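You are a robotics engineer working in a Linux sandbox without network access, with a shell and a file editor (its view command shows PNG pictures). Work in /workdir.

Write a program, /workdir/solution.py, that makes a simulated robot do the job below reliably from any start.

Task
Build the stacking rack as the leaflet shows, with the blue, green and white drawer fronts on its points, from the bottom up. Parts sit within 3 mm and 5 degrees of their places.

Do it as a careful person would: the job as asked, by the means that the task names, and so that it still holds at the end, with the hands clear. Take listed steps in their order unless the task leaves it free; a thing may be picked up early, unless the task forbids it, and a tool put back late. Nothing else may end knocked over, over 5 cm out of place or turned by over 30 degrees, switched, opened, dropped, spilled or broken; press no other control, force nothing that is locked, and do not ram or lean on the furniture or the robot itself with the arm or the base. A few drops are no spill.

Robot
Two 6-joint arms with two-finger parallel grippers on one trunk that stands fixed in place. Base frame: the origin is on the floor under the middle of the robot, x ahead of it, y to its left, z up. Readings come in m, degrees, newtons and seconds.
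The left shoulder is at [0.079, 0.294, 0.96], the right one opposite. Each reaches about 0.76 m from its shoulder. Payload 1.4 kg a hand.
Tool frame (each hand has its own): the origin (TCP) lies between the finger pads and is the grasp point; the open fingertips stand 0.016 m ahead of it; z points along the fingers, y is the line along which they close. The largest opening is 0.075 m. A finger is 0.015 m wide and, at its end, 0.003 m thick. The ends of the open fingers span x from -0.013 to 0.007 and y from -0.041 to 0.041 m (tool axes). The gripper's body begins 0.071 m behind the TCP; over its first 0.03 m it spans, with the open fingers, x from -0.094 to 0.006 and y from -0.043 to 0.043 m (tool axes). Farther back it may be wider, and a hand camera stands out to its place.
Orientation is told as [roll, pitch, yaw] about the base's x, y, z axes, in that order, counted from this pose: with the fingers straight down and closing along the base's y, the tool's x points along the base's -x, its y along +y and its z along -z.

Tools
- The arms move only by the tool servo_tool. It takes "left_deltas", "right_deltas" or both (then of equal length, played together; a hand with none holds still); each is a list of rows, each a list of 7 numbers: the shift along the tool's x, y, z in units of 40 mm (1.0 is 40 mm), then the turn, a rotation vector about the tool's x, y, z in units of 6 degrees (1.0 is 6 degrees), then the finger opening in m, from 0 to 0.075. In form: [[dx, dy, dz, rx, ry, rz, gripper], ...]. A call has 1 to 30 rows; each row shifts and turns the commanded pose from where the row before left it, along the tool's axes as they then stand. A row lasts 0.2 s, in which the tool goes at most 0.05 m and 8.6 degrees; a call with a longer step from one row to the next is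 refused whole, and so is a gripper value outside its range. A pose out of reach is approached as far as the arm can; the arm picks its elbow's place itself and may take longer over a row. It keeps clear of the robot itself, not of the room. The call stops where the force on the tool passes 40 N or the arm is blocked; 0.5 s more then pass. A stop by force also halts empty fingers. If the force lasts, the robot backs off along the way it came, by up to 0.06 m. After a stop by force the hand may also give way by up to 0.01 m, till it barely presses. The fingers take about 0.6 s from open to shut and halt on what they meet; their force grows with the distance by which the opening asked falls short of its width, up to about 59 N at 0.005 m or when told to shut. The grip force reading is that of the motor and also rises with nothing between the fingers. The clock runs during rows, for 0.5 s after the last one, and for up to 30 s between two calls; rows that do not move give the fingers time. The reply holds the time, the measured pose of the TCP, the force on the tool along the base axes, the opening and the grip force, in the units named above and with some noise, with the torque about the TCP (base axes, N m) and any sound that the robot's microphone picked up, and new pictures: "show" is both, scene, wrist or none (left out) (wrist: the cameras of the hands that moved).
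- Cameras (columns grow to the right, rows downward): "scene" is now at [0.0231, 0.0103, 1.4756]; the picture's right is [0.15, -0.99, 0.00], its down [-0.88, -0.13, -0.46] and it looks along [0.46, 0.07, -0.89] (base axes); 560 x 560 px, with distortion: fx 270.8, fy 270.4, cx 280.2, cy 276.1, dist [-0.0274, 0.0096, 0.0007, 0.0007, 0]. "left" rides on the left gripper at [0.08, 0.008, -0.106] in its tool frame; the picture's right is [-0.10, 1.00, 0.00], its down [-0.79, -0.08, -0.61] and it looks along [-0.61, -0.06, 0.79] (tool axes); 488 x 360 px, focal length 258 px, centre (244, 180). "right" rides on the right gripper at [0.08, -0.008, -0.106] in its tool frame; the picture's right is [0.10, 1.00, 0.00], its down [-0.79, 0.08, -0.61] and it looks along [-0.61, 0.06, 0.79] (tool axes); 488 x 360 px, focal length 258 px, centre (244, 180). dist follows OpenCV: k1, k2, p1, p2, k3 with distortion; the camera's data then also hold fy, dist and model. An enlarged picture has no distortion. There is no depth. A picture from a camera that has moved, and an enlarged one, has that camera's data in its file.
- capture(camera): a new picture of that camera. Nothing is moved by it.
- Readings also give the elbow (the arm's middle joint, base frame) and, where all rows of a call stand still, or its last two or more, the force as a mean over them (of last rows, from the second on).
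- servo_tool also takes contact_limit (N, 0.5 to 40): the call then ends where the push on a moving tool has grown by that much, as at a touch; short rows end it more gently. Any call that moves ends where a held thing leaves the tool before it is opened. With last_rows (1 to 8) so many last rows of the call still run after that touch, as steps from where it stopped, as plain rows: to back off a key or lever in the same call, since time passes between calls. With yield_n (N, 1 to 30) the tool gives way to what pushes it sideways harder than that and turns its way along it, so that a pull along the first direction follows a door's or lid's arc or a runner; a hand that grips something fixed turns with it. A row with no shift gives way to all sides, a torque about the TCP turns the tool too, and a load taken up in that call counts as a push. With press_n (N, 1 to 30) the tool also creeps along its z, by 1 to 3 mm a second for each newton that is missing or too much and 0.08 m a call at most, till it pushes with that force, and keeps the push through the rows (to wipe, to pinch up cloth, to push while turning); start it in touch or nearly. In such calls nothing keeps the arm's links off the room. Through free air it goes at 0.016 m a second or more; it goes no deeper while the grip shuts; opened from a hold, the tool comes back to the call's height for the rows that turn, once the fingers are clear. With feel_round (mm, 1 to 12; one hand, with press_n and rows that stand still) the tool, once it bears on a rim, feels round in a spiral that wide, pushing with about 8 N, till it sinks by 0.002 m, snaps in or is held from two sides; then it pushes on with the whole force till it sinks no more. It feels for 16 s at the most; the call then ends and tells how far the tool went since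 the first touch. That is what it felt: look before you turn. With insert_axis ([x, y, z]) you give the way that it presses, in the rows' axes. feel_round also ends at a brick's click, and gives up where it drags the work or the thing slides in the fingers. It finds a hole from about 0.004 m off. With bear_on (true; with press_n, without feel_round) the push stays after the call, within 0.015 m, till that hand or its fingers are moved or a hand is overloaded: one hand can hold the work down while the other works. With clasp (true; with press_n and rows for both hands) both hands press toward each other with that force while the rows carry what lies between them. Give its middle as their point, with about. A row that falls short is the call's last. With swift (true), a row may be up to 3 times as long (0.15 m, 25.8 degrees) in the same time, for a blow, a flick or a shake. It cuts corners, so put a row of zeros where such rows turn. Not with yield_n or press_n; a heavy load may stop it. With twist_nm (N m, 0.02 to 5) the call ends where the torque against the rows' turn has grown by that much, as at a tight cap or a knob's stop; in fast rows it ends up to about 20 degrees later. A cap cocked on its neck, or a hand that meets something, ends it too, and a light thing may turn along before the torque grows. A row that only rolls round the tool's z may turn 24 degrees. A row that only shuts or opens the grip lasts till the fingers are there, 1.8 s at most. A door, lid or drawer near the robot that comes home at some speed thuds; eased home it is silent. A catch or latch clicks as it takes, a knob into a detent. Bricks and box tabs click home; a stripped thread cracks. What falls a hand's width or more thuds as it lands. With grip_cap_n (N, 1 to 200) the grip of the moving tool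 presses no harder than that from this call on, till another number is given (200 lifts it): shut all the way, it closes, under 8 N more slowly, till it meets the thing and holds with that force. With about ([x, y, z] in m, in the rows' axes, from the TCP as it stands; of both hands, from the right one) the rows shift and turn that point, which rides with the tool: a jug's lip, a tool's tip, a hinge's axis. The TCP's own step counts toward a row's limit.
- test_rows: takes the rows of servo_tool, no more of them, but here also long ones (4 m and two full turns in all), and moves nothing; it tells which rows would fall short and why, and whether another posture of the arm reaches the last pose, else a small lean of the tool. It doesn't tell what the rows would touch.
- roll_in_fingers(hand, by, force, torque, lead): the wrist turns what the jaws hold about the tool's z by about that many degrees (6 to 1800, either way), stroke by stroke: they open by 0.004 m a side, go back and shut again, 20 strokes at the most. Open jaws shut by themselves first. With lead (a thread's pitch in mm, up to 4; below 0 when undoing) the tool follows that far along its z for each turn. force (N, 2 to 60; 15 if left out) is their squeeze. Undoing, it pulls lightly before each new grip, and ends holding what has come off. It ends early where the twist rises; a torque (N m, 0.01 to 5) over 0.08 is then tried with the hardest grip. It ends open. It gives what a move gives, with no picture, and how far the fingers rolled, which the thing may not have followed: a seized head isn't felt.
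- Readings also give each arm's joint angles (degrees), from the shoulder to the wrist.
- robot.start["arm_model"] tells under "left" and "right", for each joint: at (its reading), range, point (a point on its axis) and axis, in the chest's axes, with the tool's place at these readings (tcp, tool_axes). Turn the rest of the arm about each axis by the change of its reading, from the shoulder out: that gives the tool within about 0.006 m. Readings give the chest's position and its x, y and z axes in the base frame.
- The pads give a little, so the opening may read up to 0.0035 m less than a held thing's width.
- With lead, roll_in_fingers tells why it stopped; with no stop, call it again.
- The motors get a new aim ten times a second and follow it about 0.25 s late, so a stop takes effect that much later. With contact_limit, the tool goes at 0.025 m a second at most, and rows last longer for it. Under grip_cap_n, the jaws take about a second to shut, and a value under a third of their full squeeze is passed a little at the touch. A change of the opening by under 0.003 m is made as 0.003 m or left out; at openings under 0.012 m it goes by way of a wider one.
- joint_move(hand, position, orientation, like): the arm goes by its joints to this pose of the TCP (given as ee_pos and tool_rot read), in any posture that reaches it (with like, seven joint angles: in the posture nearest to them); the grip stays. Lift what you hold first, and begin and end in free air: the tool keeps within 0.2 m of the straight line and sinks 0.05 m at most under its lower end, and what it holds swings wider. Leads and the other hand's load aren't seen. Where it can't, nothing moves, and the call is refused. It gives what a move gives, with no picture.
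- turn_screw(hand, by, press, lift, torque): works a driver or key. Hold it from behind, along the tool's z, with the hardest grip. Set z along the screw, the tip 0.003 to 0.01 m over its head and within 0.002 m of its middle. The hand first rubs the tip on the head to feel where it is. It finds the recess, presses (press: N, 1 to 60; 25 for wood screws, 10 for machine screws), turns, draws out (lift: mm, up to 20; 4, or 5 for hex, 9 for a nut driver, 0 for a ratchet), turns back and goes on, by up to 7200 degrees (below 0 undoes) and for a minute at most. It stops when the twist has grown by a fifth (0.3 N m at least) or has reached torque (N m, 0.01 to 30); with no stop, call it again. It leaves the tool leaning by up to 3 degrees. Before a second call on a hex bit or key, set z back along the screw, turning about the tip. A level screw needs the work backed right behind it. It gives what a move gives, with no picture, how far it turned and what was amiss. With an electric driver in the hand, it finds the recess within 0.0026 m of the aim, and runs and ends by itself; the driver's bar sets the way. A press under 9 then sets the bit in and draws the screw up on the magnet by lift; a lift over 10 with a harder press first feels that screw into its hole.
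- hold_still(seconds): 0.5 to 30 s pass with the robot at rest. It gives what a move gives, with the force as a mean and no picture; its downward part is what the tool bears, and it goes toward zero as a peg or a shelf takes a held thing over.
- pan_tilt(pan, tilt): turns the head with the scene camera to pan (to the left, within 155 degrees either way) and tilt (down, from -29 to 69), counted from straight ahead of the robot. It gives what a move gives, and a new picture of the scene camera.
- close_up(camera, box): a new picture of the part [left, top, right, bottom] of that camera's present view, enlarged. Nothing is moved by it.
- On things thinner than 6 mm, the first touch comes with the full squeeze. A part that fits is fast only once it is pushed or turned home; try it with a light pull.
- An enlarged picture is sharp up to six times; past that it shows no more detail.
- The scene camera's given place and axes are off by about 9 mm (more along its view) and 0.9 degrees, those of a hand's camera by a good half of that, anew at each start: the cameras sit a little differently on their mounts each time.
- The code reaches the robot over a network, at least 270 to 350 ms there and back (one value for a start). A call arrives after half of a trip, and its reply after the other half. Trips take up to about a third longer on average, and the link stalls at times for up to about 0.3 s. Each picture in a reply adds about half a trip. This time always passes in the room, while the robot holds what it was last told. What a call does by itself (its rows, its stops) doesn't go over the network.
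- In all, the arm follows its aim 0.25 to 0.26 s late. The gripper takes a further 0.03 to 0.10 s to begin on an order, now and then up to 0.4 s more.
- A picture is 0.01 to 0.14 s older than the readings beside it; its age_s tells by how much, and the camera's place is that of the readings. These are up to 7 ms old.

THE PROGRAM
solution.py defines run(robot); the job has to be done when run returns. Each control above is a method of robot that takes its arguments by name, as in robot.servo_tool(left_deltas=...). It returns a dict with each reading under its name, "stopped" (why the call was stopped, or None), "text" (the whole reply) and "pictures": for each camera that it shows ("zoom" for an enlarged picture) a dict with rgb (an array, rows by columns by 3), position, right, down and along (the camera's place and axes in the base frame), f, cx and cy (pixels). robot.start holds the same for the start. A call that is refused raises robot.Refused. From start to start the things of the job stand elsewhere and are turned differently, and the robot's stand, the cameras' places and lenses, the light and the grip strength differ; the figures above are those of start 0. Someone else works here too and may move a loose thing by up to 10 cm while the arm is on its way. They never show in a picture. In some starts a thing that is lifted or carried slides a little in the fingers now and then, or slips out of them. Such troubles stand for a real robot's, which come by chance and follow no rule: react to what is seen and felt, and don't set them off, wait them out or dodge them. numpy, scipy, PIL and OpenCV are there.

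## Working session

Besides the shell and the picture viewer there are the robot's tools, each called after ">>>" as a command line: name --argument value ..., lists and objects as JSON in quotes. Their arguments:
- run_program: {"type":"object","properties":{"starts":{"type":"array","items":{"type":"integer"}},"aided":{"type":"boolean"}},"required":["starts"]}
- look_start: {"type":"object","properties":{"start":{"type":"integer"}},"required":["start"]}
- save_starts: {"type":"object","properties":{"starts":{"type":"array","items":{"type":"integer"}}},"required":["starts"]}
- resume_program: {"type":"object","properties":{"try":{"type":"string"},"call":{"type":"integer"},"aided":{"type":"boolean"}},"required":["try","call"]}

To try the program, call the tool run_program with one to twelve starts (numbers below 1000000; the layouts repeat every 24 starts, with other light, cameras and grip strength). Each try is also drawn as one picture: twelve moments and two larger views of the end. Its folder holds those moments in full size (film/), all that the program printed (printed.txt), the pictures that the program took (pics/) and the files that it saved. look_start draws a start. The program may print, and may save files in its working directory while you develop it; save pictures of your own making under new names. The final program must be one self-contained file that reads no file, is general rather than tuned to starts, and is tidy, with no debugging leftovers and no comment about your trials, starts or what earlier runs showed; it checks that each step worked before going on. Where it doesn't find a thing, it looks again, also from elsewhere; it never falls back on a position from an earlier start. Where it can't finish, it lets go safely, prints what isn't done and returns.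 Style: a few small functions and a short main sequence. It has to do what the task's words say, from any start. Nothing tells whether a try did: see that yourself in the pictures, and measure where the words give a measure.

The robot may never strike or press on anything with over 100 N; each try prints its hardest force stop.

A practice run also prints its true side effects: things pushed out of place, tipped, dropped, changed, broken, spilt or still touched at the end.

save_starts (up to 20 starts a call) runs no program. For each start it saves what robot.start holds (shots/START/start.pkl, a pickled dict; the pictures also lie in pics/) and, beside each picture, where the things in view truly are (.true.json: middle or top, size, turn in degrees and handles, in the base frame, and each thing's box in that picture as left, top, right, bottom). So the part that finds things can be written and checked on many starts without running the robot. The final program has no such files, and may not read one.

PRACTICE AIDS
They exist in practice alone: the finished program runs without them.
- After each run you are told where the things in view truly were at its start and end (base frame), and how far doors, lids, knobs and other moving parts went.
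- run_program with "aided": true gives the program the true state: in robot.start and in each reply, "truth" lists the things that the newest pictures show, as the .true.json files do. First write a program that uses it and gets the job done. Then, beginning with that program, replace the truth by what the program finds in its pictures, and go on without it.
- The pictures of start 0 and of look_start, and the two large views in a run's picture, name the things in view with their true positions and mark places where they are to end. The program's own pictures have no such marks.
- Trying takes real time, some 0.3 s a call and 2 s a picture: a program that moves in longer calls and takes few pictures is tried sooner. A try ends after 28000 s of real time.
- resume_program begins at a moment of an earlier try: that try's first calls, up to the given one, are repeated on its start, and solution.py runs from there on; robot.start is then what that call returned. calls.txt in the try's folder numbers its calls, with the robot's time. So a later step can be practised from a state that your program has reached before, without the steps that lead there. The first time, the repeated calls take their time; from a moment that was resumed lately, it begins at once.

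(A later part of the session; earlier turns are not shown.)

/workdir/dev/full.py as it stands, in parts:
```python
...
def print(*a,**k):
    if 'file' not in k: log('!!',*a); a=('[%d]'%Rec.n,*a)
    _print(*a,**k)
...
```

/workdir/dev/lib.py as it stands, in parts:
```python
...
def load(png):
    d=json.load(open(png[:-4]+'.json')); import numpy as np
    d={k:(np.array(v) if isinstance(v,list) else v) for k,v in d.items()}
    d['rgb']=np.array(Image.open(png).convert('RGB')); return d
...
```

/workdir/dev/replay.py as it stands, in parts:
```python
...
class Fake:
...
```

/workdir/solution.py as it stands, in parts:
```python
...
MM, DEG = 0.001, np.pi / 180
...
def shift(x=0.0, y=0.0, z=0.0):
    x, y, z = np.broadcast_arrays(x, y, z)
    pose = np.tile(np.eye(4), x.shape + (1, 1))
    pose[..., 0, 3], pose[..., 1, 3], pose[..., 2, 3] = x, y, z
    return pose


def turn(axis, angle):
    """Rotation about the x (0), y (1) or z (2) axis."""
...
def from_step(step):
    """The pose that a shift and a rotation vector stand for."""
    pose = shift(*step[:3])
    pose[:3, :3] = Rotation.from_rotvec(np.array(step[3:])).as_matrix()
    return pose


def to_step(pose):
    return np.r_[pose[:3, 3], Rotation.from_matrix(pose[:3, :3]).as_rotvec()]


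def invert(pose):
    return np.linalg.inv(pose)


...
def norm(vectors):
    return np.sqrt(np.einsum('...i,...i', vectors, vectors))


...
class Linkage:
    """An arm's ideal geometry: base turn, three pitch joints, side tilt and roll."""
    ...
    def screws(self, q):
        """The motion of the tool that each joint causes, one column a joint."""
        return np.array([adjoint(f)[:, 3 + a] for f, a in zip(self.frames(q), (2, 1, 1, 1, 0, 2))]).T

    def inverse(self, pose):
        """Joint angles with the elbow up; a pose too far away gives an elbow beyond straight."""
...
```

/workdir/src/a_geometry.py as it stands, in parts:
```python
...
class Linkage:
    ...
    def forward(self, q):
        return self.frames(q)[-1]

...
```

View /workdir/v/a.png

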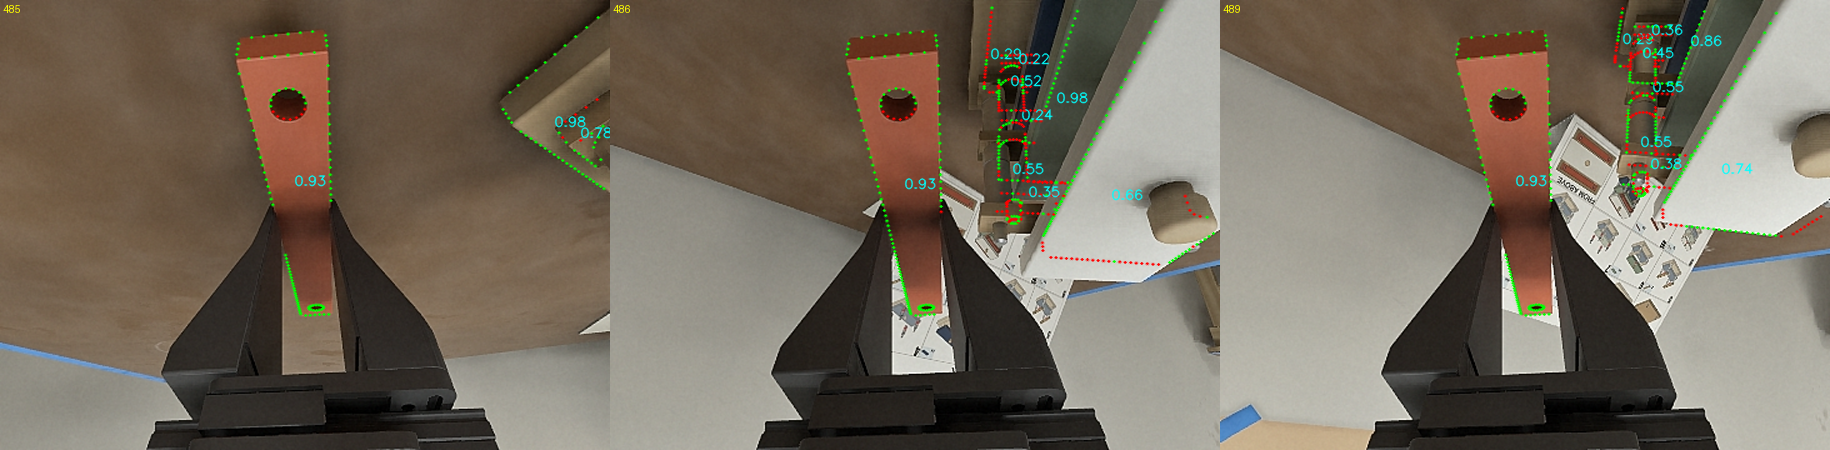

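```bash
cd /workdir/dev; cat > tq.py <<'E'
from replay import *
run=sys.argv[1]; show=list(map(int,sys.argv[2:])); os.environ['UPTO']=str(max(show) if show else 9999)
d=glob.glob(f'/workdir/runs/{run}')[0]
# integrates the rows without any vision
F=Fake(d); G={'REPLAY':True}; exec(compile(open(d+'/solution.py').read(),'s','exec'),G); globals().update({k:G[k] for k in ('Linkage','from_step','shift','turn','DEG','MM','norm','to_step','invert')})
from scipy.spatial.transform import Rotation
def reading(r,s):
    p=shift(*r[s+'_ee_pos']); p[:3,:3]=Rotation.from_euler('xyz',r[s+'_tool_rot'],degrees=True).as_matrix(); return p@turn(1,np.pi)
st=F.calls[0][2]; L={s:Linkage(st['arm_model'][s],np.array(st['chest position'])) for s in('left','right')}; aim={s:reading(st,s) for s in L}
np.set_printoptions(suppress=True,linewidth=200,precision=1)
OUT=[]
for n,(name,k,r) in enumerate(F.calls):
    for s in L:
        if name=='joint_move' and k['hand']==s: aim[s]=reading(dict([(s+'_ee_pos',k['position']),(s+'_tool_rot',k['orientation'])]),s)
        if s+'_deltas' in k:
            for row in k[s+'_deltas']: aim[s]=aim[s]@from_step(np.r_[np.array(row[:3])*.04,np.array(row[3:6])*6*DEG])
            T=reading(r,s); q=L[s].inverse(T); a=L[s].inverse(aim[s]); f=np.array(r[s+'_force']); t=np.array(r[s+'_wrist_torque'])+np.cross(T[:3,3],f)
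            tau=L[s].screws(q).T@np.r_[f,t]; e=to_step(invert(aim[s])@T)
            OUT.append((n,a,q,tau,e,len(k[s+'_deltas'])))
            if n in show or not show and (norm(e[:3])>.012 or norm(e[3:])>4*DEG) and n>62 and not r['stopped'] and 'reach' not in r['text']: print(run[-3:],n,s[0],len(k[s+'_deltas']),'aim',a/DEG,'q-aim',(q-a)/DEG,'tau',tau,'err %.0f %.1f'%(norm(e[:3])/MM,norm(e[3:])/DEG))
E
for i in 120 121 122 123 124 125 126 128 129 130 131; do python3 tq.py 019_start$i | head -12; done
```

```text
120 63 l 3 aim [-13.9  36.5 105.3  13.8  16.3  34.5] q-aim [ 0.3  0.3 -0.4 -2.8  0.9 -0.5] tau [-0.   0.3  0.8  0.5  0.2 -0.2] err 13 3.0
120 64 l 3 aim [-14.4  35.1 107.5  13.4  17.1  36.7] q-aim [ 0.2  0.4 -0.7 -2.2  1.  -0.4] tau [-0.  -0.9 -1.5 -0.8  0.2 -0.1] err 13 2.6
120 113 l 9 aim [31.3 59.6 49.  50.1  6.4 24.6] q-aim [0.2 1.8 0.4 0.5 0.1 0.2] tau [ 0.5  1.7  0.8 -0.  -0.1  0.1] err 20 2.6
120 165 l 9 aim [-50.7  65.6  39.7  36.5  -1.8  -4.3] q-aim [ 0.1 -0.2  2.3 -1.   0.2  0.2] tau [-0.4  0.2  0.1  0.   0.1  0. ] err 12 1.2
120 183 l 9 aim [-3.7 33.2 86.9 42.9 12.2 45.1] q-aim [ 0.2  1.   1.3 -0.2 -0.1  0.2] tau [-0.3  1.6  1.   0.1  0.1 -0. ] err 16 2.0
120 184 l 4 aim [-3.6 33.2 87.5 41.8 12.5 45.1] q-aim [ 0.1  0.7  1.1  0.  -0.3  0.2] tau [-0.3  1.2  0.6 -0.   0.1  0. ] err 13 1.8
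120 233 l 9 aim [27.5 63.7 52.2 11.3 15.3 13.7] q-aim [ 0.2  2.3  0.4  2.  -0.1 -0.1] tau [ 0.   2.4  1.2  0.2 -0.2  0.1] err 36 4.7
120 234 l 16 aim [  6.   16.7 103.4  24.   39.1  45.5] q-aim [ 0.5  1.8 -0.2  2.  -1.   0. ] tau [ 0.6  0.9  0.2 -0.2 -0.4  0.1] err 19 3.8
120 235 l 9 aim [  6.   18.9 107.7  17.6  39.5  45.6] q-aim [ 0.3  0.5  0.5  1.5 -1.1 -0.2] tau [ 0.1  0.8  0.5  0.1 -0.2  0. ] err 13 2.9
120 237 l 6 aim [  6.1  18.5 106.4  18.4  40.1  45.5] q-aim [ 0.3  1.6  0.2  1.9 -1.1  0.2] tau [-0.3  1.5  1.2  0.4 -0.1 -0.1] err 20 3.8
120 238 l 4 aim [  6.5  16.1 104.4  23.   40.5  45.8] q-aim [ 0.1  1.2  0.7  1.2 -1.3 -0.1] tau [ 0.2  1.5  1.2  0.3 -0.4  0. ] err 18 3.4
120 239 l 9 aim [  6.5  18.5 108.4  16.7  40.4  45.9] q-aim [ 0.4  0.7  0.2  1.9 -1.   0.2] tau [ 0.1  1.1  0.9  0.3 -0.2  0. ] err 13 2.9
121 98 l 9 aim [ 30.4  31.4 100.5  28.2  11.2  30.8] q-aim [-0.   0.6  1.3  0.2 -0.1 -0.1] tau [ 0.1  1.4  0.7 -0.  -0.1  0. ] err 15 2.1
121 193 l 9 aim [-18.9  22.8 103.2  37.9 -10.5 -43.8] q-aim [-0.1  1.2  0.8 -0.1  0.1 -0.1] tau [ 0.3  1.4  1.2  0.2 -0.1  0. ] err 13 1.9
122 110 l 9 aim [47.  58.9 52.9 41.8  9.8 16.6] q-aim [-0.   1.6  0.5  1.  -0.1 -0.1] tau [-0.2  1.9  1.   0.1  0.  -0. ] err 22 3.2
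122 220 l 9 aim [29.6 65.1 46.8 26.  18.2 17.8] q-aim [-0.1  2.6 -1.2  2.8 -0.5  0. ] tau [ 0.1  1.8  0.7 -0.1 -0.2  0.1] err 28 4.2
122 221 l 15 aim [ 13.   13.  107.2  27.5  32.3  38.9] q-aim [ 0.5  1.6 -0.1  1.9 -0.5  0.1] tau [ 0.2  0.9  0.5  0.  -0.2 -0. ] err 16 3.4
122 225 l 6 aim [ 13.1  15.3 108.9  22.6  33.   38.8] q-aim [ 0.1  1.6  0.4  1.2 -0.7  0.1] tau [-0.5  1.3  1.2  0.4  0.  -0.1] err 18 3.3
122 226 l 4 aim [ 13.1  13.5 106.   27.6  32.7  38.8] q-aim [ 0.1  1.4  0.2  1.5 -0.6 -0. ] tau [ 0.   1.2  1.   0.2 -0.2  0. ] err 16 3.2
122 259 l 9 aim [-54.9  65.1  50.4  15.6   5.5   0.7] q-aim [0.3 0.9 0.  0.8 0.3 0.3] tau [ 0.2  1.3  1.2  0.6 -0.1  0. ] err 13 1.7
122 279 r 9 aim [49.9 63.3 34.8 28.4 -4.9 -1.4] q-aim [0.  0.1 1.5 0.  0.1 0. ] tau [ 0.   0.1 -0.4 -0.6  0.1  0. ] err 13 1.6
122 295 l 9 aim [-46.5  76.8  29.8  18.5   1.7  -2.3] q-aim [ 0.4  1.7 -1.9  1.5  0.4  0.3] tau [-0.1 -0.1 -0.2 -0.2  0.  -0. ] err 12 1.4
123 95 l 9 aim [41.3 55.5 58.4 43.1 16.7 34.5] q-aim [ 0.   1.4  1.5 -0.1 -0.1 -0.1] tau [-0.1  1.2  0.3 -0.4 -0.   0.1] err 23 2.8
123 163 l 9 aim [  7.   25.3 100.5  37.8  11.   31.6] q-aim [-0.1  0.9  0.9  0.4 -0.  -0. ] tau [ 0.1  0.9  0.3 -0.2 -0.1  0. ] err 13 2.2
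123 212 l 9 aim [38.2 71.7 39.1 16.6 28.6 21.5] q-aim [-0.1  1.4  2.1  1.4 -0.6 -0.1] tau [-0.   2.3  1.2  0.3 -0.2  0. ] err 37 4.9
123 213 l 16 aim [ 12.8  -2.2 131.3  -3.5  21.1  14.9] q-aim [-0.   1.3  0.4  3.  -0.3  0.1] tau [ 0.3  1.1  0.8  0.2 -0.2  0. ] err 23 4.6
123 214 l 9 aim [ 12.6   2.1 135.1 -11.2  21.2  15. ] q-aim [-0.1  0.4  1.   2.3 -0.6 -0.2] tau [-0.4  1.   1.3  0.6  0.1 -0.1] err 20 3.8
123 215 l 9 aim [ 12.9   1.5 135.6 -11.3  21.5  15.4] q-aim [-0.2  0.5  0.7  2.7 -0.7 -0.2] tau [-0.4  0.7  0.8  0.4  0.1 -0. ] err 20 4.0
123 216 l 5 aim [ 12.9   3.1 137.2 -14.6  21.7  15.3] q-aim [-0.2  0.2  0.4  2.3 -0.5 -0.3] tau [ 0.1  0.6  0.7  0.3 -0.  -0.1] err 14 3.1
123 217 l 6 aim [ 12.8   0.6 134.9 -10.9  21.8  15.2] q-aim [-0.2  1.   1.2  2.  -0.6 -0.2] tau [ 0.2  1.5  1.4  0.6 -0.2  0. ] err 25 4.3
123 218 l 4 aim [ 12.9  -2.5 131.8  -3.6  21.8  15.5] q-aim [-0.2  0.7  1.5  1.9 -0.7 -0.2] tau [-0.1  0.9  1.   0.4 -0.  -0. ] err 24 4.2
123 219 l 9 aim [ 12.8   1.5 135.7 -11.6  21.3  15.3] q-aim [-0.2  0.4  1.   2.2 -0.7 -0. ] tau [ 0.1  0.6  0.7  0.3 -0.1  0. ] err 20 3.7
123 220 l 5 aim [ 12.9   3.1 137.  -14.2  21.7  15.3] q-aim [-0.3  0.   0.6  2.2 -0.6 -0.2] tau [-0.   0.3  0.4  0.2  0.  -0.1] err 15 3.0
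123 221 l 6 aim [ 12.9   0.5 134.7 -10.1  21.8  15.1] q-aim [-0.1  1.1  0.9  2.5 -0.3 -0. ] tau [-0.1  1.3  0.8  0.3 -0.1 -0. ] err 24 4.5
124 99 l 9 aim [43.3 58.1 53.8 45.6 15.9 35. ] q-aim [-0.1  1.8  0.4  0.9 -0.3 -0.1] tau [ 0.2  2.   1.1  0.2 -0.1 -0. ] err 22 3.0
124 203 l 9 aim [34.2 66.  47.1 16.6 14.2 10.4] q-aim [ 0.   2.4 -0.3  3.  -0.5  0.2] tau [-0.5  2.   1.2  0.4  0.  -0. ] err 35 5.1
124 204 l 20 aim [ 2.5 24.3 91.7 36.4 43.7 51.8] q-aim [ 0.2  1.   0.8  1.  -1.3  0.2] tau [ 0.3  1.3  1.1  0.3 -0.3 -0. ] err 17 3.1
124 205 l 9 aim [ 2.5 26.5 96.1 29.7 44.  51.5] q-aim [ 0.2  0.7  0.5  1.1 -1.4  0.2] tau [ 0.1  0.9  0.8  0.3 -0.2 -0. ] err 14 2.6
124 206 l 9 aim [ 2.4 27.  95.2 30.3 43.9 51.5] q-aim [ 0.2  0.9  0.1  1.8 -1.4  0.5] tau [ 0.2  1.1  0.7  0.2 -0.3 -0. ] err 14 2.9
124 224 l 11 aim [-5.9 59.4 26.5 58.7 14.6 18.2] q-aim [-0.  -0.6  3.3 -1.3 -0.4  0. ] tau [-0.   0.6  0.  -0.4 -0.1  0. ] err 12 1.5
124 236 l 9 aim [-54.5  63.8  44.1  37.3   0.7  -2.5] q-aim [-0.1  0.5  1.5 -0.5 -0.   0. ] tau [ 0.1  0.8  0.4  0.  -0.  -0. ] err 15 1.5
124 248 l 9 aim [-39.   59.4  56.4  21.8   3.7   0.8] q-aim [ 0.1  0.8  0.6 -0.1  0.1  0.1] tau [-0.2  0.7  0.3 -0.   0.1 -0. ] err 13 1.4
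124 259 l 9 aim [-47.2  66.5  42.1  28.7  -1.   -4.3] q-aim [ 0.2  0.6  1.1 -0.3  0.   0.1] tau [-0.1  0.4  0.  -0.2  0.  -0. ] err 14 1.4
124 287 r 11 aim [ 16.   69.4  40.2  24.1 -21.6 -24.6] q-aim [ 0.2  2.6 -1.6  1.   0.3  0.2] tau [-0.9 -1.  -2.3 -2.3  0.5 -0.2] err 20 2.0
124 342 l 9 aim [ 54.3  31.8 102.4  22.5  26.4  46.1] q-aim [ 0.1  1.4  0.5  0.6 -0.3  0.4] tau [ 0.2  1.3  0.7  0.1 -0.2  0. ] err 16 2.4
124 343 l 20 aim [-2.  30.4 60.5 68.9 28.9 52.1] q-aim [-0.6  0.6  2.4 -0.2 -1.  -0. ] tau [-0.1  1.2  0.7  0.  -0.1  0. ] err 19 3.0
125 73 l 14 aim [18.7 50.9 79.3 37.9 20.6 55.5] q-aim [-0.1 -3.  -2.1  5.1 -0.1 -0.1] tau [ 0.1 -4.2 -1.6  0.6  0.1  0.1] err 31 0.1
125 79 l 14 aim [18.6 50.5 79.8 37.8 20.3 55.3] q-aim [-0.  -2.5 -2.6  5.  -0.   0.1] tau [ 0.4 -5.3 -2.5  0.3  0.1  0.1] err 29 0.1
125 84 l 14 aim [18.3 50.4 79.9 37.6 20.2 55. ] q-aim [ 0.1 -2.6 -2.6  4.8  0.1  0.1] tau [ 0.1 -4.6 -2.   0.4  0.1 -0. ] err 30 0.4
125 115 l 9 aim [44.  65.5 40.8 53.1 27.5 53.5] q-aim [-0.3  1.7  1.   0.6 -1.  -0.4] tau [-0.2  2.4  1.2  0.1 -0.1 -0. ] err 25 3.6
125 251 l 9 aim [32.4 76.1 32.4 16.3  9.5  9.9] q-aim [-0.1  2.3 -0.8  3.5 -0.3  0.3] tau [ 0.1  2.3  1.3  0.5 -0.1  0. ] err 34 5.0
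125 252 l 18 aim [ 18.    6.7 122.3   4.4  31.5  28.9] q-aim [-0.2  1.7 -0.2  2.7 -1.2 -0.1] tau [ 0.3  1.2  0.9  0.3 -0.3 -0. ] err 20 4.4
125 253 l 9 aim [ 18.   10.2 126.2  -2.6  31.6  29.2] q-aim [-0.1  0.5  0.1  3.1 -1.1 -0.1] tau [-0.2  0.8  0.8  0.3 -0.  -0.1] err 16 3.9
125 254 l 9 aim [ 18.1  10.6 125.7  -2.9  31.9  29.6] q-aim [-0.2  0.7  0.   2.9 -1.2 -0. ] tau [-0.1  0.9  1.1  0.5 -0.  -0.1] err 16 3.8
125 255 l 9 aim [ 18.2  10.4 125.7  -2.7  31.9  29.5] q-aim [-0.2  0.9 -0.2  2.9 -1.   0.2] tau [ 0.2  0.9  0.9  0.4 -0.2 -0. ] err 16 3.7
125 256 l 9 aim [ 18.1  10.3 125.8  -2.5  31.9  29.4] q-aim [-0.   0.7  0.2  2.5 -1.  -0. ] tau [-0.8  0.8  1.6  0.8  0.3 -0.1] err 16 3.6
125 320 l 9 aim [-50.6  65.   53.9   8.7  -4.4  -1.7] q-aim [0.  0.9 0.  0.6 0.1 0.2] tau [ 0.3  0.2 -0.3 -0.3 -0.1  0. ] err 12 1.5
125 448 l 11 aim [-21.8  70.5  40.7  25.8 -15.7 -12.4] q-aim [-0.2 -1.  -0.1  0.   0.2  0.3] tau [ 0.6  1.4  2.7  2.5 -0.4  0.2] err 12 1.1
126 74 l 14 aim [-24.6  61.7  56.8  41.7 -19.9 -50.4] q-aim [-0.1 -2.8 -0.5  2.7  0.1  0. ] tau [-0.4 -5.1 -3.3 -0.9  0.  -0.2] err 26 0.6
126 79 l 14 aim [-24.9  62.1  56.   42.1 -20.5 -51.1] q-aim [-0.1 -2.7 -0.6  2.7  0.1  0. ] tau [-0.2 -4.  -1.8  0.2 -0.1  0.1] err 26 0.6
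126 84 l 14 aim [-24.5  61.1  58.2  40.2 -20.6 -49.9] q-aim [-0.1 -2.2 -1.7  3.8  0.1 -0.2] tau [-0.8 -4.7 -2.1  0.2  0.  -0. ] err 26 0.3
126 89 l 14 aim [-25.   60.1  61.1  38.8 -20.7 -50.4] q-aim [-0.2 -2.7 -1.6  3.4 -0.1  0.1] tau [-1.1 -5.6 -3.2 -0.5  0.1 -0.1] err 30 0.8
126 119 l 9 aim [25.4 47.2 73.2 38.4  7.7 24.8] q-aim [-0.2  1.1  1.6 -0.4 -0.2 -0.1] tau [ 0.   1.7  0.9  0.  -0.   0. ] err 20 2.3
126 161 l 17 aim [-19.9  65.8  30.9  47.5 -16.6 -28.6] q-aim [-0.3 -0.2  3.  -0.8  0.   0. ] tau [0.  1.9 1.7 1.1 0.  0.1] err 17 2.0
126 179 r 10 aim [40.3 58.8 56.5 31.3  6.2 10.7] q-aim [ 0.1 -1.7 -0.4  2.1  0.1  0.2] tau [ 0.  -2.9 -1.9 -0.6 -0.   0. ] err 16 0.1
126 183 r 10 aim [40.3 59.1 55.6 32.   6.3 10.7] q-aim [ 0.1 -1.2 -1.6  2.9  0.1  0.1] tau [-0.3 -3.2 -2.3 -0.8  0.1  0. ] err 16 0.2
126 189 r 10 aim [40.3 60.  53.1 33.7  6.4 10.5] q-aim [ 0.1 -1.2 -0.8  1.3  0.1  0.1] tau [ 0.5 -2.3 -1.1 -0.  -0.1  0. ] err 15 0.7
126 273 l 9 aim [19.6 60.4 51.6 28.9  7.  10.2] q-aim [-0.1  1.3  2.2  0.3 -0.2 -0.2] tau [-0.5  2.1  1.   0.1  0.1  0. ] err 31 3.8
126 274 l 16 aim [-20.1  30.5  76.8  43.9 -24.8 -43.7] q-aim [-0.3  1.1  1.8  0.4  0.7 -0.1] tau [ 0.1  1.1  0.5 -0.1  0.1 -0. ] err 23 3.4
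126 275 l 9 aim [-19.   34.3  76.5  43.8 -22.  -45.4] q-aim [-0.3  0.6  0.8  0.7  0.6 -0.4] tau [ 0.3  0.9  0.6  0.1 -0.  -0. ] err 13 2.1
128 75 l 3 aim [-21.8  58.2  77.8  -7.5   8.    1.9] q-aim [-0.2  0.2 -0.4 -2.5  0.1 -0.7] tau [ 0.  -0.4 -1.7 -1.  -0.  -0.1] err 12 2.7
128 78 l 3 aim [-19.8  54.7  84.9 -10.1  13.7   7. ] q-aim [-0.2  0.2 -0.3 -2.6  0.3 -1. ] tau [-0.1 -0.3 -1.4 -0.8 -0.  -0.1] err 12 2.7
128 79 l 3 aim [-19.   53.6  86.9 -10.5  15.5   8.8] q-aim [-0.3  0.2 -0.5 -2.4  0.  -1.1] tau [-0.1 -1.1 -1.8 -1.  -0.  -0.1] err 12 2.5
128 146 l 14 aim [-23.7  52.9  80.2  15.6 -30.9 -50.1] q-aim [-0.2 -3.1 -0.8  3.9 -0.4  0. ] tau [-0.5 -4.3 -1.4  0.4 -0.2  0.1] err 27 0.3
128 176 l 9 aim [23.4 36.3 92.3 29.8  7.6 19. ] q-aim [ 0.   1.5  0.8  0.1 -0.2 -0. ] tau [ 0.4  1.7  1.   0.1 -0.2  0. ] err 18 2.4
128 177 l 14 aim [-10.8  44.2  68.4  48.9 -11.5 -43. ] q-aim [-0.1  0.9  0.7  0.2  0.4  0.2] tau [ 0.4  1.9  1.3  0.3 -0.1 -0. ] err 13 1.9
128 211 l 9 aim [-63.9  59.9  51.   30.5   1.4  -5.3] q-aim [-0.1  1.2 -0.2  0.2  0.1 -0.1] tau [ 0.4  0.6  0.5  0.2 -0.1 -0. ] err 12 1.3
128 236 l 9 aim [-65.6  64.5  44.7  26.7  20.   16.8] q-aim [-0.   1.1 -0.3  0.6  0.1 -0.2] tau [ 0.1  0.9  0.4 -0.1 -0.1  0.1] err 12 1.5
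128 246 l 9 aim [-54.2  63.3  51.8  12.    7.1   0.6] q-aim [-0.2  1.   0.1  0.5 -0.2 -0.1] tau [-0.2  0.7  0.6  0.3  0.1 -0. ] err 14 1.6
128 312 l 9 aim [20.5 58.6 52.4 38.5  5.1  5.4] q-aim [-0.2  1.4  0.9  0.8 -0.3  0. ] tau [-0.4  2.5  1.6  0.4  0.1 -0. ] err 22 3.1
128 313 l 14 aim [-12.   36.3  65.8  53.5 -15.9 -43.4] q-aim [-0.   1.3  0.8  0.8  0.7  0.2] tau [-0.4  0.9 -0.3 -0.9  0.2 -0.1] err 18 3.0
128 314 l 9 aim [-12.1  36.8  72.   46.7 -15.7 -43.7] q-aim [-0.3  1.1  0.2  1.2  0.2 -0.3] tau [-0.2  0.9 -0.8 -1.2  0.1 -0.1] err 14 2.5
129 79 l 9 aim [ 17.2  31.  101.3  25.3   5.1  16.5] q-aim [-0.1  1.1  0.8  0.6  0.   0. ] tau [-0.   1.4  0.9  0.1 -0.1  0. ] err 16 2.5
129 201 l 9 aim [13.9 58.4 52.9 40.2 12.3 26.5] q-aim [ 0.   1.4  0.7  1.1 -0.2  0.1] tau [-0.   1.4  0.4 -0.3 -0.1  0. ] err 22 3.2
129 202 l 15 aim [-22.7  31.9  72.9  51.9 -19.2 -46. ] q-aim [0.  1.2 1.2 0.3 0.6 0.2] tau [-0.3  1.4  0.4 -0.5  0.2 -0.1] err 19 3.0
129 203 l 9 aim [-22.8  32.7  78.7  45.4 -19.  -46.4] q-aim [-0.   0.8  0.7  0.6  0.5  0.1] tau [-0.2  1.1  0.7  0.1  0.1 -0. ] err 13 2.2
129 204 l 9 aim [-22.7  32.4  78.8  45.4 -19.  -46.5] q-aim [-0.1  1.1  0.8  0.7  0.2 -0.1] tau [ 0.2  0.9  0.1 -0.4  0.  -0.1] err 16 2.5
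129 205 l 9 aim [-22.6  32.2  78.7  45.3 -18.8 -46.3] q-aim [0.  1.  0.5 0.8 0.5 0.1] tau [ 0.2  0.9  0.6  0.1 -0.   0. ] err 14 2.4
129 286 l 14 aim [-24.8  59.1  28.2  54.1 -18.6 -30.8] q-aim [-0.3 -0.9 -1.4  1.1 -0.1 -0.2] tau [ 0.   1.2  2.   2.2 -0.   0.2] err 16 1.3
129 481 l 20 aim [-23.   35.3  51.8  69.  -19.2 -46.3] q-aim [-0.1  2.  -1.   2.1  0.8  0.1] tau [ 0.6  2.7  3.   1.8 -0.1  0.2] err 14 3.2
129 483 l 9 aim [-22.6  31.9  63.3  61.1 -18.9 -45.8] q-aim [-0.   1.8 -0.8  2.   0.3  0.1] tau [ 0.1  1.1  0.3 -0.4  0.  -0.1] err 13 3.0
129 484 l 9 aim [-22.6  31.5  63.5  60.7 -18.9 -45.9] q-aim [-0.2  1.9 -0.7  1.8  0.1 -0.2] tau [0.2 1.2 0.7 0.1 0.  0. ] err 14 3.0
129 544 l 5 aim [-3.7 51.2 27.2 79.5 29.3 54.8] q-aim [-0.1  0.5 -3.2 -1.3 -0.1  0. ] tau [-0.8  0.8  1.6  2.   0.2 -0.2] err 18 4.0
129 545 l 3 aim [-3.7 51.2 27.2 79.5 29.3 54.8] q-aim [-0.1  1.1 -3.6 -2.9 -0.1  0.1] tau [-0.9  1.2  1.5  1.5  0.1 -0.1] err 23 5.4
130 86 l 14 aim [-29.3  50.3  80.4  34.7 -20.  -50. ] q-aim [-0.  -2.7 -2.5  5.1 -0.2 -0. ] tau [-0.3 -5.7 -3.4 -0.4 -0.1 -0.1] err 31 0.3
130 117 l 9 aim [25.2 43.  81.9 38.5  6.4 21.8] q-aim [ 0.   0.7  1.4  0.3 -0.1 -0.1] tau [ 0.1  1.6  1.2  0.3 -0.  -0. ] err 16 2.4
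130 198 r 2 aim [-19.3  36.1 120.9 -15.4  -5.4  -3.6] q-aim [ 0.2 -2.1 -0.1  1.7  0.4  0.3] tau [ 0.3 -2.9 -0.3  0.2 -0.   0. ] err 12 0.5
130 199 r 3 aim [-19.3  36.1 120.9 -15.4  -5.4  -3.6] q-aim [ 0.1 -2.  -0.1  1.6  0.4 -0.1] tau [-0.4 -2.4 -0.   0.3  0.2 -0. ] err 12 0.6
130 235 l 9 aim [20.6 67.1 37.5 50.8  8.4 19.6] q-aim [ 0.   0.5  2.7 -0.  -0.2 -0.1] tau [-0.1  1.8  0.9  0.   0.  -0. ] err 23 3.2
130 303 r 10 aim [46.8 42.  67.3 42.2  8.2 25.1] q-aim [ 0.1 -0.9 -1.1  0.7 -0.  -0.1] tau [-0.1 -1.9 -0.1  1.   0.1 -0.1] err 14 1.4
130 307 r 10 aim [46.4 42.5 66.  42.8  7.9 24.8] q-aim [ 0.3 -1.  -0.9  0.5  0.3 -0. ] tau [ 0.2 -2.8 -2.5 -1.1  0.   0.1] err 13 1.4
130 311 r 10 aim [46.8 41.3 68.1 42.1  8.4 25.2] q-aim [ 0.2 -1.3 -0.3  0.3 -0.2  0.1] tau [ 0.2 -2.3 -0.4  0.8  0.  -0.1] err 13 1.3
130 315 r 10 aim [46.7 42.4 66.6 42.7  8.2 25.3] q-aim [ 0.3 -1.  -1.1  1.   0.2  0.1] tau [-0.  -2.2 -0.3  1.   0.1 -0.2] err 14 1.1
130 319 r 10 aim [46.3 41.8 67.6 42.1  8.  25.1] q-aim [ 0.3 -1.  -1.2  1.1  0.2  0.1] tau [-0.  -2.8 -1.8 -0.3  0.1 -0. ] err 15 1.2
130 415 r 27 aim [ 22.3  58.4  51.8  32.1 -23.3 -28.4] q-aim [ 0.5  1.   0.2 -0.3  0.2  0.6] tau [ 0.1 -0.1 -0.8 -0.8  0.1 -0. ] err 12 1.1
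130 436 r 9 aim [ 30.7  68.6  49.3   9.3 -13.2  -8. ] q-aim [ 0.5  1.   0.3 -0.3  0.3  0.4] tau [ 0.3  0.3 -0.  -0.1 -0.1  0. ] err 14 1.0
131 65 l 9 aim [35.  37.2 90.8 34.3 10.2 36.6] q-aim [-0.1  1.2  1.1 -0.3 -0.3 -0.3] tau [-0.4  1.7  0.9 -0.   0.2 -0. ] err 16 2.1
131 81 l 9 aim [26.9 44.1 80.  54.2 -0.6 72.1] q-aim [-0.2  1.4  0.4 -0.3  0.5 -0.1] tau [ 0.5  1.5  1.   0.1 -0.1 -0. ] err 13 1.6
131 100 l 9 aim [-15.4  35.9  82.9  45.5 -11.9 -39.1] q-aim [-0.1  1.3  0.6  0.3  0.1 -0.1] tau [-0.1  1.5  1.1  0.2  0.1 -0. ] err 15 2.2
131 101 l 4 aim [-15.8  35.2  84.5  44.  -12.5 -39.3] q-aim [ 0.   1.8 -0.2  0.8  0.2 -0.3] tau [ 0.   1.1  0.1 -0.5 -0.  -0. ] err 14 2.4
131 232 l 9 aim [19.6 56.4 56.  46.7  3.3 13.9] q-aim [0.1 1.1 1.3 0.2 0.  0. ] tau [ 0.   2.   1.1  0.1 -0.   0. ] err 19 2.6
131 285 l 9 aim [-53.2  68.1  38.7  28.1  -1.7   0.4] q-aim [-0.   1.1 -0.3  0.8  0.1  0. ] tau [ 0.5  0.9  0.7  0.3 -0.1  0. ] err 13 1.6
131 340 l 9 aim [-15.3  34.   69.   60.8 -11.8 -38.9] q-aim [0.  1.1 1.1 0.2 0.  0.1] tau [-0.1  1.2  0.7  0.   0.1 -0. ] err 15 2.4
131 341 l 4 aim [-15.3  33.7  70.2  59.8 -11.8 -39. ] q-aim [0.  1.1 0.5 0.4 0.1 0.2] tau [ 0.2  0.6 -0.  -0.4 -0.1 -0. ] err 12 2.1
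```

```bash
cd /workdir/dev; cat > tq2.py <<'E'
import sys,subprocess,pickle,numpy as np
rows=[]
for i in (120,121,122,123,124,125,126,128,129,130,131):
    sys.argv=['tq.py','019_start%d'%i,'9998']; G={}; exec(open('tq.py').read(),G)
    rows+=[(i,n,*np.degrees(a),*np.degrees(q-a),np.linalg.norm(e[:3])*1e3,np.degrees(np.linalg.norm(e[3:])),m,*tau) for n,a,q,tau,e,m in G['OUT'] if not(i==120 and n>488) and not G['F'].calls[n][2]['stopped']]
R=np.array(rows); np.save('/tmp/tq.npy',R)
E
python3 tq2.py; python3 - <<'E'
import numpy as np; np.set_printoptions(suppress=True,linewidth=200,precision=1)
R=np.load('/tmp/tq.npy')
for lo,hi in ((0,24),(24,27),(27,30),(30,33),(33,36),(36,40),(40,50),(50,70)):
    S=R[(R[:,4]>=lo)&(R[:,4]<hi)]; print(lo,hi,len(S),'elbow err',np.percentile(S[:,10],[0,5,50,95,100]),'tau4',np.percentile(np.abs(S[:,20]),[50,95,100]))
S=R[(R[:,4]<34)]; print(S[np.argsort(S[:,10])[:14]][:,:17])
E
```

```text
Traceback (most recent call last):
  File "<stdin>", line 4, in <module>
IndexError: index -1 is out of bounds for axis 0 with size 0
```

```bash
cd /workdir/dev; python3 - <<'E'
import numpy as np; np.set_printoptions(suppress=True,linewidth=200,precision=1)
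R=np.load('/tmp/tq.npy')
for lo,hi in ((0,27),(27,30),(30,33),(33,36),(36,40),(40,50),(50,70)):
    S=R[(R[:,4]>=lo)&(R[:,4]<hi)]; print(lo,hi,len(S),'elbow err',np.percentile(S[:,10],[0,5,50,95,100]),'tau4',np.percentile(np.abs(S[:,20]),[50,95,100]))
S=R[(R[:,4]<34)]; print(S[np.argsort(S[:,10])[:14]][:,:17])
E
```

```text
0 27 10 elbow err [-1.4 -1.   1.9  5.9  7.2] tau4 [0.7 2.1 2.3]
27 30 53 elbow err [-13.5  -8.6  -0.4   4.2   9.2] tau4 [0.8 2.3 2.4]
30 33 83 elbow err [-9.6 -7.  -0.7  3.1  7.5] tau4 [0.7 2.3 2.8]
33 36 52 elbow err [-3.3 -2.3  0.8  2.9  5.4] tau4 [0.5 1.8 2.4]
36 40 104 elbow err [-4.8 -2.7  0.1  1.9  2.7] tau4 [0.4 1.8 2.6]
40 50 433 elbow err [-4.3 -2.4  0.1  2.   4.8] tau4 [0.4 1.9 2.9]
50 70 841 elbow err [-2.5 -1.7 -0.1  1.4  3.8] tau4 [0.3 1.5 2.5]
[[122.  312.   12.9  78.5  28.7  40.5  41.1  45.9   0.1   6.2 -13.5   6.8   0.    0.2   7.1   0.6   9. ]
 [122.  309.   12.9  66.2  29.2  46.8  41.7  44.    0.    4.7 -10.    5.1  -0.    0.    4.8   0.1  30. ]
 [120.  487.  -16.   48.5  31.4  83.1 -15.9 -54.9   0.    3.9  -9.6  -4.3   0.5   0.5  45.9   9.9   3. ]
 [120.  488.  -16.2  45.7  27.5  73.7 -15.9 -54.7   0.1   4.6  -9.5   4.8   0.4   0.1   3.4   0.3  10. ]
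 [120.  486.  -16.   48.5  31.4  83.1 -15.9 -54.9   0.    3.6  -8.9  -4.4   0.5   0.5  44.    9.5  14. ]
 [122.  315.   13.1  79.2  31.8  36.1  40.9  45.7   0.1   3.8  -8.5   4.3   0.5   0.3   6.7   0.6   5. ]
 [122.  313.   13.   77.7  30.   39.6  41.   45.7   0.1   3.9  -8.    4.2   0.    0.1   3.9   0.1   9. ]
 [122.  314.   13.1  77.4  30.4  39.3  41.1  45.7   0.    3.7  -7.7   4.    0.2   0.1   4.    0.2   9. ]
 [122.  316.   13.1  79.8  31.8  35.6  40.9  45.7   0.1   3.2  -7.    3.5   0.4   0.2   5.8   0.5   2. ]
 [125.  168.  -43.2  68.2  30.5  50.5   3.2   7.1   0.1   3.1  -7.    3.5   0.5   0.3   6.4   0.6  15. ]
 [122.  319.   13.1  74.3  31.   37.7  41.1  45.5   0.    4.1  -6.8   3.5  -0.1   0.2   8.3   0.6   9. ]
 [122.  318.   13.1  79.8  31.8  35.6  40.9  45.7   0.1   2.9  -6.2   3.1   0.2   0.    4.    0.2   3. ]
 [131.  355.   -3.1  65.4  31.6  57.3 -45.1 -61.6   0.1   2.3  -5.9   1.7   0.4   0.7  11.5   1.5  30. ]
 [124.  274.  -16.4  74.5  27.8  36.6  -7.5 -11.5  -0.    2.7  -5.6   2.9  -0.1   0.1   2.2   0.2  11. ]]
```

```bash
cd /workdir/dev; cat > tq3.py <<'E'
import sys,numpy as np
for i in (120,121,122,123,124,125,126,129,130):
    sys.argv=['tq.py','019_start%d'%i,'9998']; G={}; exec(open('tq.py').read(),G)
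    F=G['F']; stop=min([n for n,c in enumerate(F.calls) if c[0]=='joint_move']+[485])
    for s in ('left','right'):
        L=G['L'][s]; A=[];b=[]
        for n,a,q,tau,e,m in G['OUT']:
            if n<stop and s+'_deltas' in F.calls[n][1] and F.calls[n][2][s+'_grip_width']>0.03:
                E=G['to_step'](L.forward(q)@np.linalg.inv(L.forward(a))); p=L.forward(a)[:3,3]
                b.append(np.r_[(L.forward(q)-L.forward(a))[:3,3]*1e3,np.degrees(E[3:])])
        b=np.array(b); print(i,s[0],len(b),'med',np.median(b,0).round(2),'start rot',F.calls[0][2][s+'_tool_rot'])
E
python3 tq3.py
```

```text
120 l 166 med [ 0.9  0.3  2.6 -0.1 -0.2  0. ] start rot [-0.5, -0.2, 0.1]
120 r 28 med [-0.2 -0.1  1.5  0.  -0.1  0. ] start rot [-0.7, -0.1, -0.2]
121 l 38 med [ 0.1  0.   1.7 -0.  -0.1  0.1] start rot [-0.1, -0.3, -0.1]
121 r 7 med [ 0.1  0.2  0.4  0.   0.1 -0.1] start rot [0.3, 0.1, 0.0]
122 l 126 med [ 2.3  0.5  2.5 -0.1 -0.1  0. ] start rot [0.2, 0.1, 0.1]
122 r 17 med [-0.2 -0.4  1.2 -0.1 -0.   0.1] start rot [-0.8, -0.1, -0.2]
123 l 156 med [-0.9 -1.5  1.8 -0.1 -0.1 -0.1] start rot [-0.1, 0.1, 0.0]
123 r 15 med [ 0.3  0.3  0.5 -0.   0.1 -0. ] start rot [-0.1, 0.6, 0.1]
124 l 116 med [ 0.5  0.7  0.6  0.  -0.   0. ] start rot [0.0, 0.2, 0.1]
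124 r 17 med [-0.1  0.1  0.7  0.  -0.1 -0.1] start rot [0.2, -0.1, 0.1]
125 l 183 med [ 2.2 -0.6  3.1 -0.  -0.1 -0.1] start rot [0.0, 0.3, 0.1]
125 r 7 med [ 0.6  0.3 -0.8  0.2  0.   0.2] start rot [-0.6, 0.4, -0.1]
126 l 131 med [-1.4 -1.5  0.7 -0.1 -0.1 -0. ] start rot [0.0, -0.2, 0.1]
126 r 54 med [ 0.3  0.7  0.4  0.3 -0.1 -0.1] start rot [0.2, 0.1, -0.1]
129 l 115 med [-0.5  0.3  2.1  0.   0.1 -0.1] start rot [0.7, -0.1, -0.1]
129 r 81 med [ 0.5 -1.6  2.   0.1 -0.1 -0. ] start rot [0.2, 0.3, -0.1]
130 l 106 med [ 0.2 -0.2  3.5 -0.1 -0.1  0.1] start rot [0.0, 0.3, 0.0]
130 r 82 med [-0.3  1.8  0.3  0.2 -0.1  0.1] start rot [-0.8, 0.0, 0.0]
```

```bash
cd /workdir/dev; f(){ awk -F'[][]' -v a=$2 -v b=$3 '$2>=a && $2<=b' /workdir/runs/019_start$1/dev.log | sed 's/inhand/ih/; s/  */ /g' | cut -c1-150; }; f 125 62 91
```

```text
[62] see cam0.6mm/0.03 ba0:0.88 ti4:0.84 ti5:0.79 ra7:0.93 ra10:0.94 ra11:0.87 ra6:0.85 gr2:0.94 wh3:0.97 bl1:0.99 ra9:0.92 ra8:0.93 po13:0.78 po15:0.
[62] == move_base done 0
[62] == fit done 0
[62] >> clasp left ra10 cost 0.2 skew 0 pitch 26 at [0.32 0.01 0.74] grip [-1. 0. 20.] head -0 t=0
[64] see cam1.3mm/0.47 ra11:0.89 ra8:0.91 po17:0.88 po13:0.89 po19:0.89 po14:0.95 po15:0.89 po18:0.98 po12:0.89 *ra10:0.92
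[65] see cam0.5mm/0.11 ra11:0.82 po17:0.94 po13:0.90 ra8:0.88 po14:0.93 po18:0.99 po19:0.90 po12:0.88 *ra10:0.91
[68] see cam0.8mm/0.20 ra11:0.82 po17:0.91 po19:0.97 po13:0.91 ra8:0.87 po18:0.97 po15:0.92 po12:0.91 po14:0.99 *ra10:0.90 ih [-0.2 -0.4 0.6 -0.2 0.3 
[68] >> put ra10 [0.53 0.43 0.76] t=170
[69] see cam1.9mm/0.66 ba0:0.91 ra6:0.95 ti4:0.97 gr2:1.00 *ra10:0.90 ih [-0.4 -0. 0.1 -0.1 0.1 0. ]
[70] see cam1.4mm/0.43 ba0:0.96 ra6:0.94 ra7:0.70 ti4:0.98 *ra10:0.92 ih [-0.2 0.1 0.1 -0. 0. -0. ]
[70] misfit 2.6 34.8
[71] see cam0.3mm/0.13 ba0:0.94 ra6:0.94 ti4:0.99 ra7:0.69 *ra10:0.93 ih [-0. -0. 0. 0. 0. 0.]
[71] misfit 2.1 34.2
[72] see cam0.1mm/0.08 ba0:0.95 ra6:0.94 ra7:0.68 ti4:0.98 *ra10:0.92 ih [ 0. -0. -0. 0. 0. 0.]
[72] misfit 0.9 33.3
[73] see cam0.7mm/0.07 ba0:0.94 ra7:0.71 ra6:0.90 *ra10:0.91 ih [-0.1 -0. 0. -0. 0.2 0. ]
[73] misfit 0.6 26.4
[74] see cam0.8mm/0.15 ba0:0.94 ra6:0.92 ti4:0.95 ra7:0.69 *ra10:0.92 ih [-0. 0. 0. 0. 0. -0.]
[75] see cam0.9mm/0.26 ba0:0.92 ra6:0.95 ti4:0.97 gr2:1.00 *ra10:0.90 ih [-0.1 -0. 0. -0. 0.1 -0. ]
[76] see cam0.5mm/0.13 ba0:0.95 ra6:0.89 ra7:0.74 ti4:0.92 *ra10:0.91 ih [-0. -0. 0. 0. -0. 0.]
[76] misfit 1.2 30.7
[77] see cam0.4mm/0.17 ba0:0.96 ra6:0.92 ti4:0.97 ra7:0.79 *ra10:0.91 ih [-0. 0. 0. 0. -0. 0.]
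[77] misfit 1.3 37.4
[78] see cam0.4mm/0.13 ba0:0.95 ra6:0.93 ra7:0.61 ti4:0.99 *ra10:0.91 ih [ 0. -0. -0. 0. 0. 0.]
[78] misfit 1.0 34.3
[79] see cam1.1mm/0.07 ba0:0.94 ra7:0.65 ra6:0.95 *ra10:0.92 ih [-0. 0. 0. 0. 0.1 -0. ]
[79] misfit 1.2 26.4
[80] see cam1.0mm/0.11 ba0:0.95 ra6:0.95 ti4:0.96 ra7:0.69 *ra10:0.92 ih [ 0. -0. 0. 0. 0. 0.]
[81] see cam1.2mm/0.23 ba0:0.93 ra6:0.95 ti4:0.97 gr2:0.99 *ra10:0.91 ih [-0. -0. 0. -0. 0. 0.]
[82] see cam0.3mm/0.13 ba0:0.95 ra6:0.92 ra7:0.74 ti4:0.98 *ra10:0.92 ih [-0. -0. 0. 0. -0. 0.]
[82] misfit 1.5 32.8
[83] see cam0.6mm/0.18 ba0:0.95 ra6:0.91 ti4:0.97 ra7:0.70 *ra10:0.91 ih [ 0. 0. 0. 0. -0. 0.]
[83] misfit 1.2 36.3
[84] see cam0.6mm/0.15 ba0:0.93 ra6:0.93 ra7:0.81 *ra10:0.92 ih [-0.1 0. 0. 0. -0.3 -0. ]
[84] misfit 3.8 27.9
[85] see cam0.8mm/0.09 ba0:0.94 ra6:0.94 ra7:0.41 ti4:0.95 *ra10:0.92 ih [ 0. 0. -0. 0. -0.1 0. ]
[86] see cam1.1mm/0.21 ba0:0.93 ra6:0.94 ti4:0.96 gr2:0.98 *ra10:0.88 ih [-0. -0. 0. 0. -0. -0.]
[87] see cam1.0mm/0.25 ba0:0.96 ra6:0.94 ra7:0.45 ti4:0.99 gr2:0.99 *ra10:0.92 ih [-0. 0. 0. -0. 0. 0.]
[87] misfit 1.4 35.7
[88] see cam0.2mm/0.08 ba0:0.96 ra6:0.90 ra7:0.67 ti4:0.99 *ra10:0.92 ih [ 0. 0. -0. 0. -0. 0.]
[88] misfit 1.3 33.2
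[89] see cam0.8mm/0.05 ba0:0.92 ra7:0.85 ra6:0.80 *ra10:0.90 ih [-0. -0. 0. 0. 0.2 0. ]
[89] misfit 0.5 0.3
[89] >> release width 24.8 t=232
[91] see cam0.6mm/0.17 ba0:0.96 ti4:0.98 ra6:0.95 ra7:0.73 *ra10:0.90
[91] misfit 0.2 -0.3
[91] == fit done 1
[91] >> clasp left ra11 cost 0.2 skew 0 pitch 18 at [0.41 0.02 0.74] grip [ 1. 0. 20.] head -0 t=237
```

```bash
cd /workdir/dev; SC=1.25 COLS=3 SHOW="70 72 73 87 88 89" python3 replay.py 019_start125 >/dev/null 2>&1
```

```text
(no output)
```

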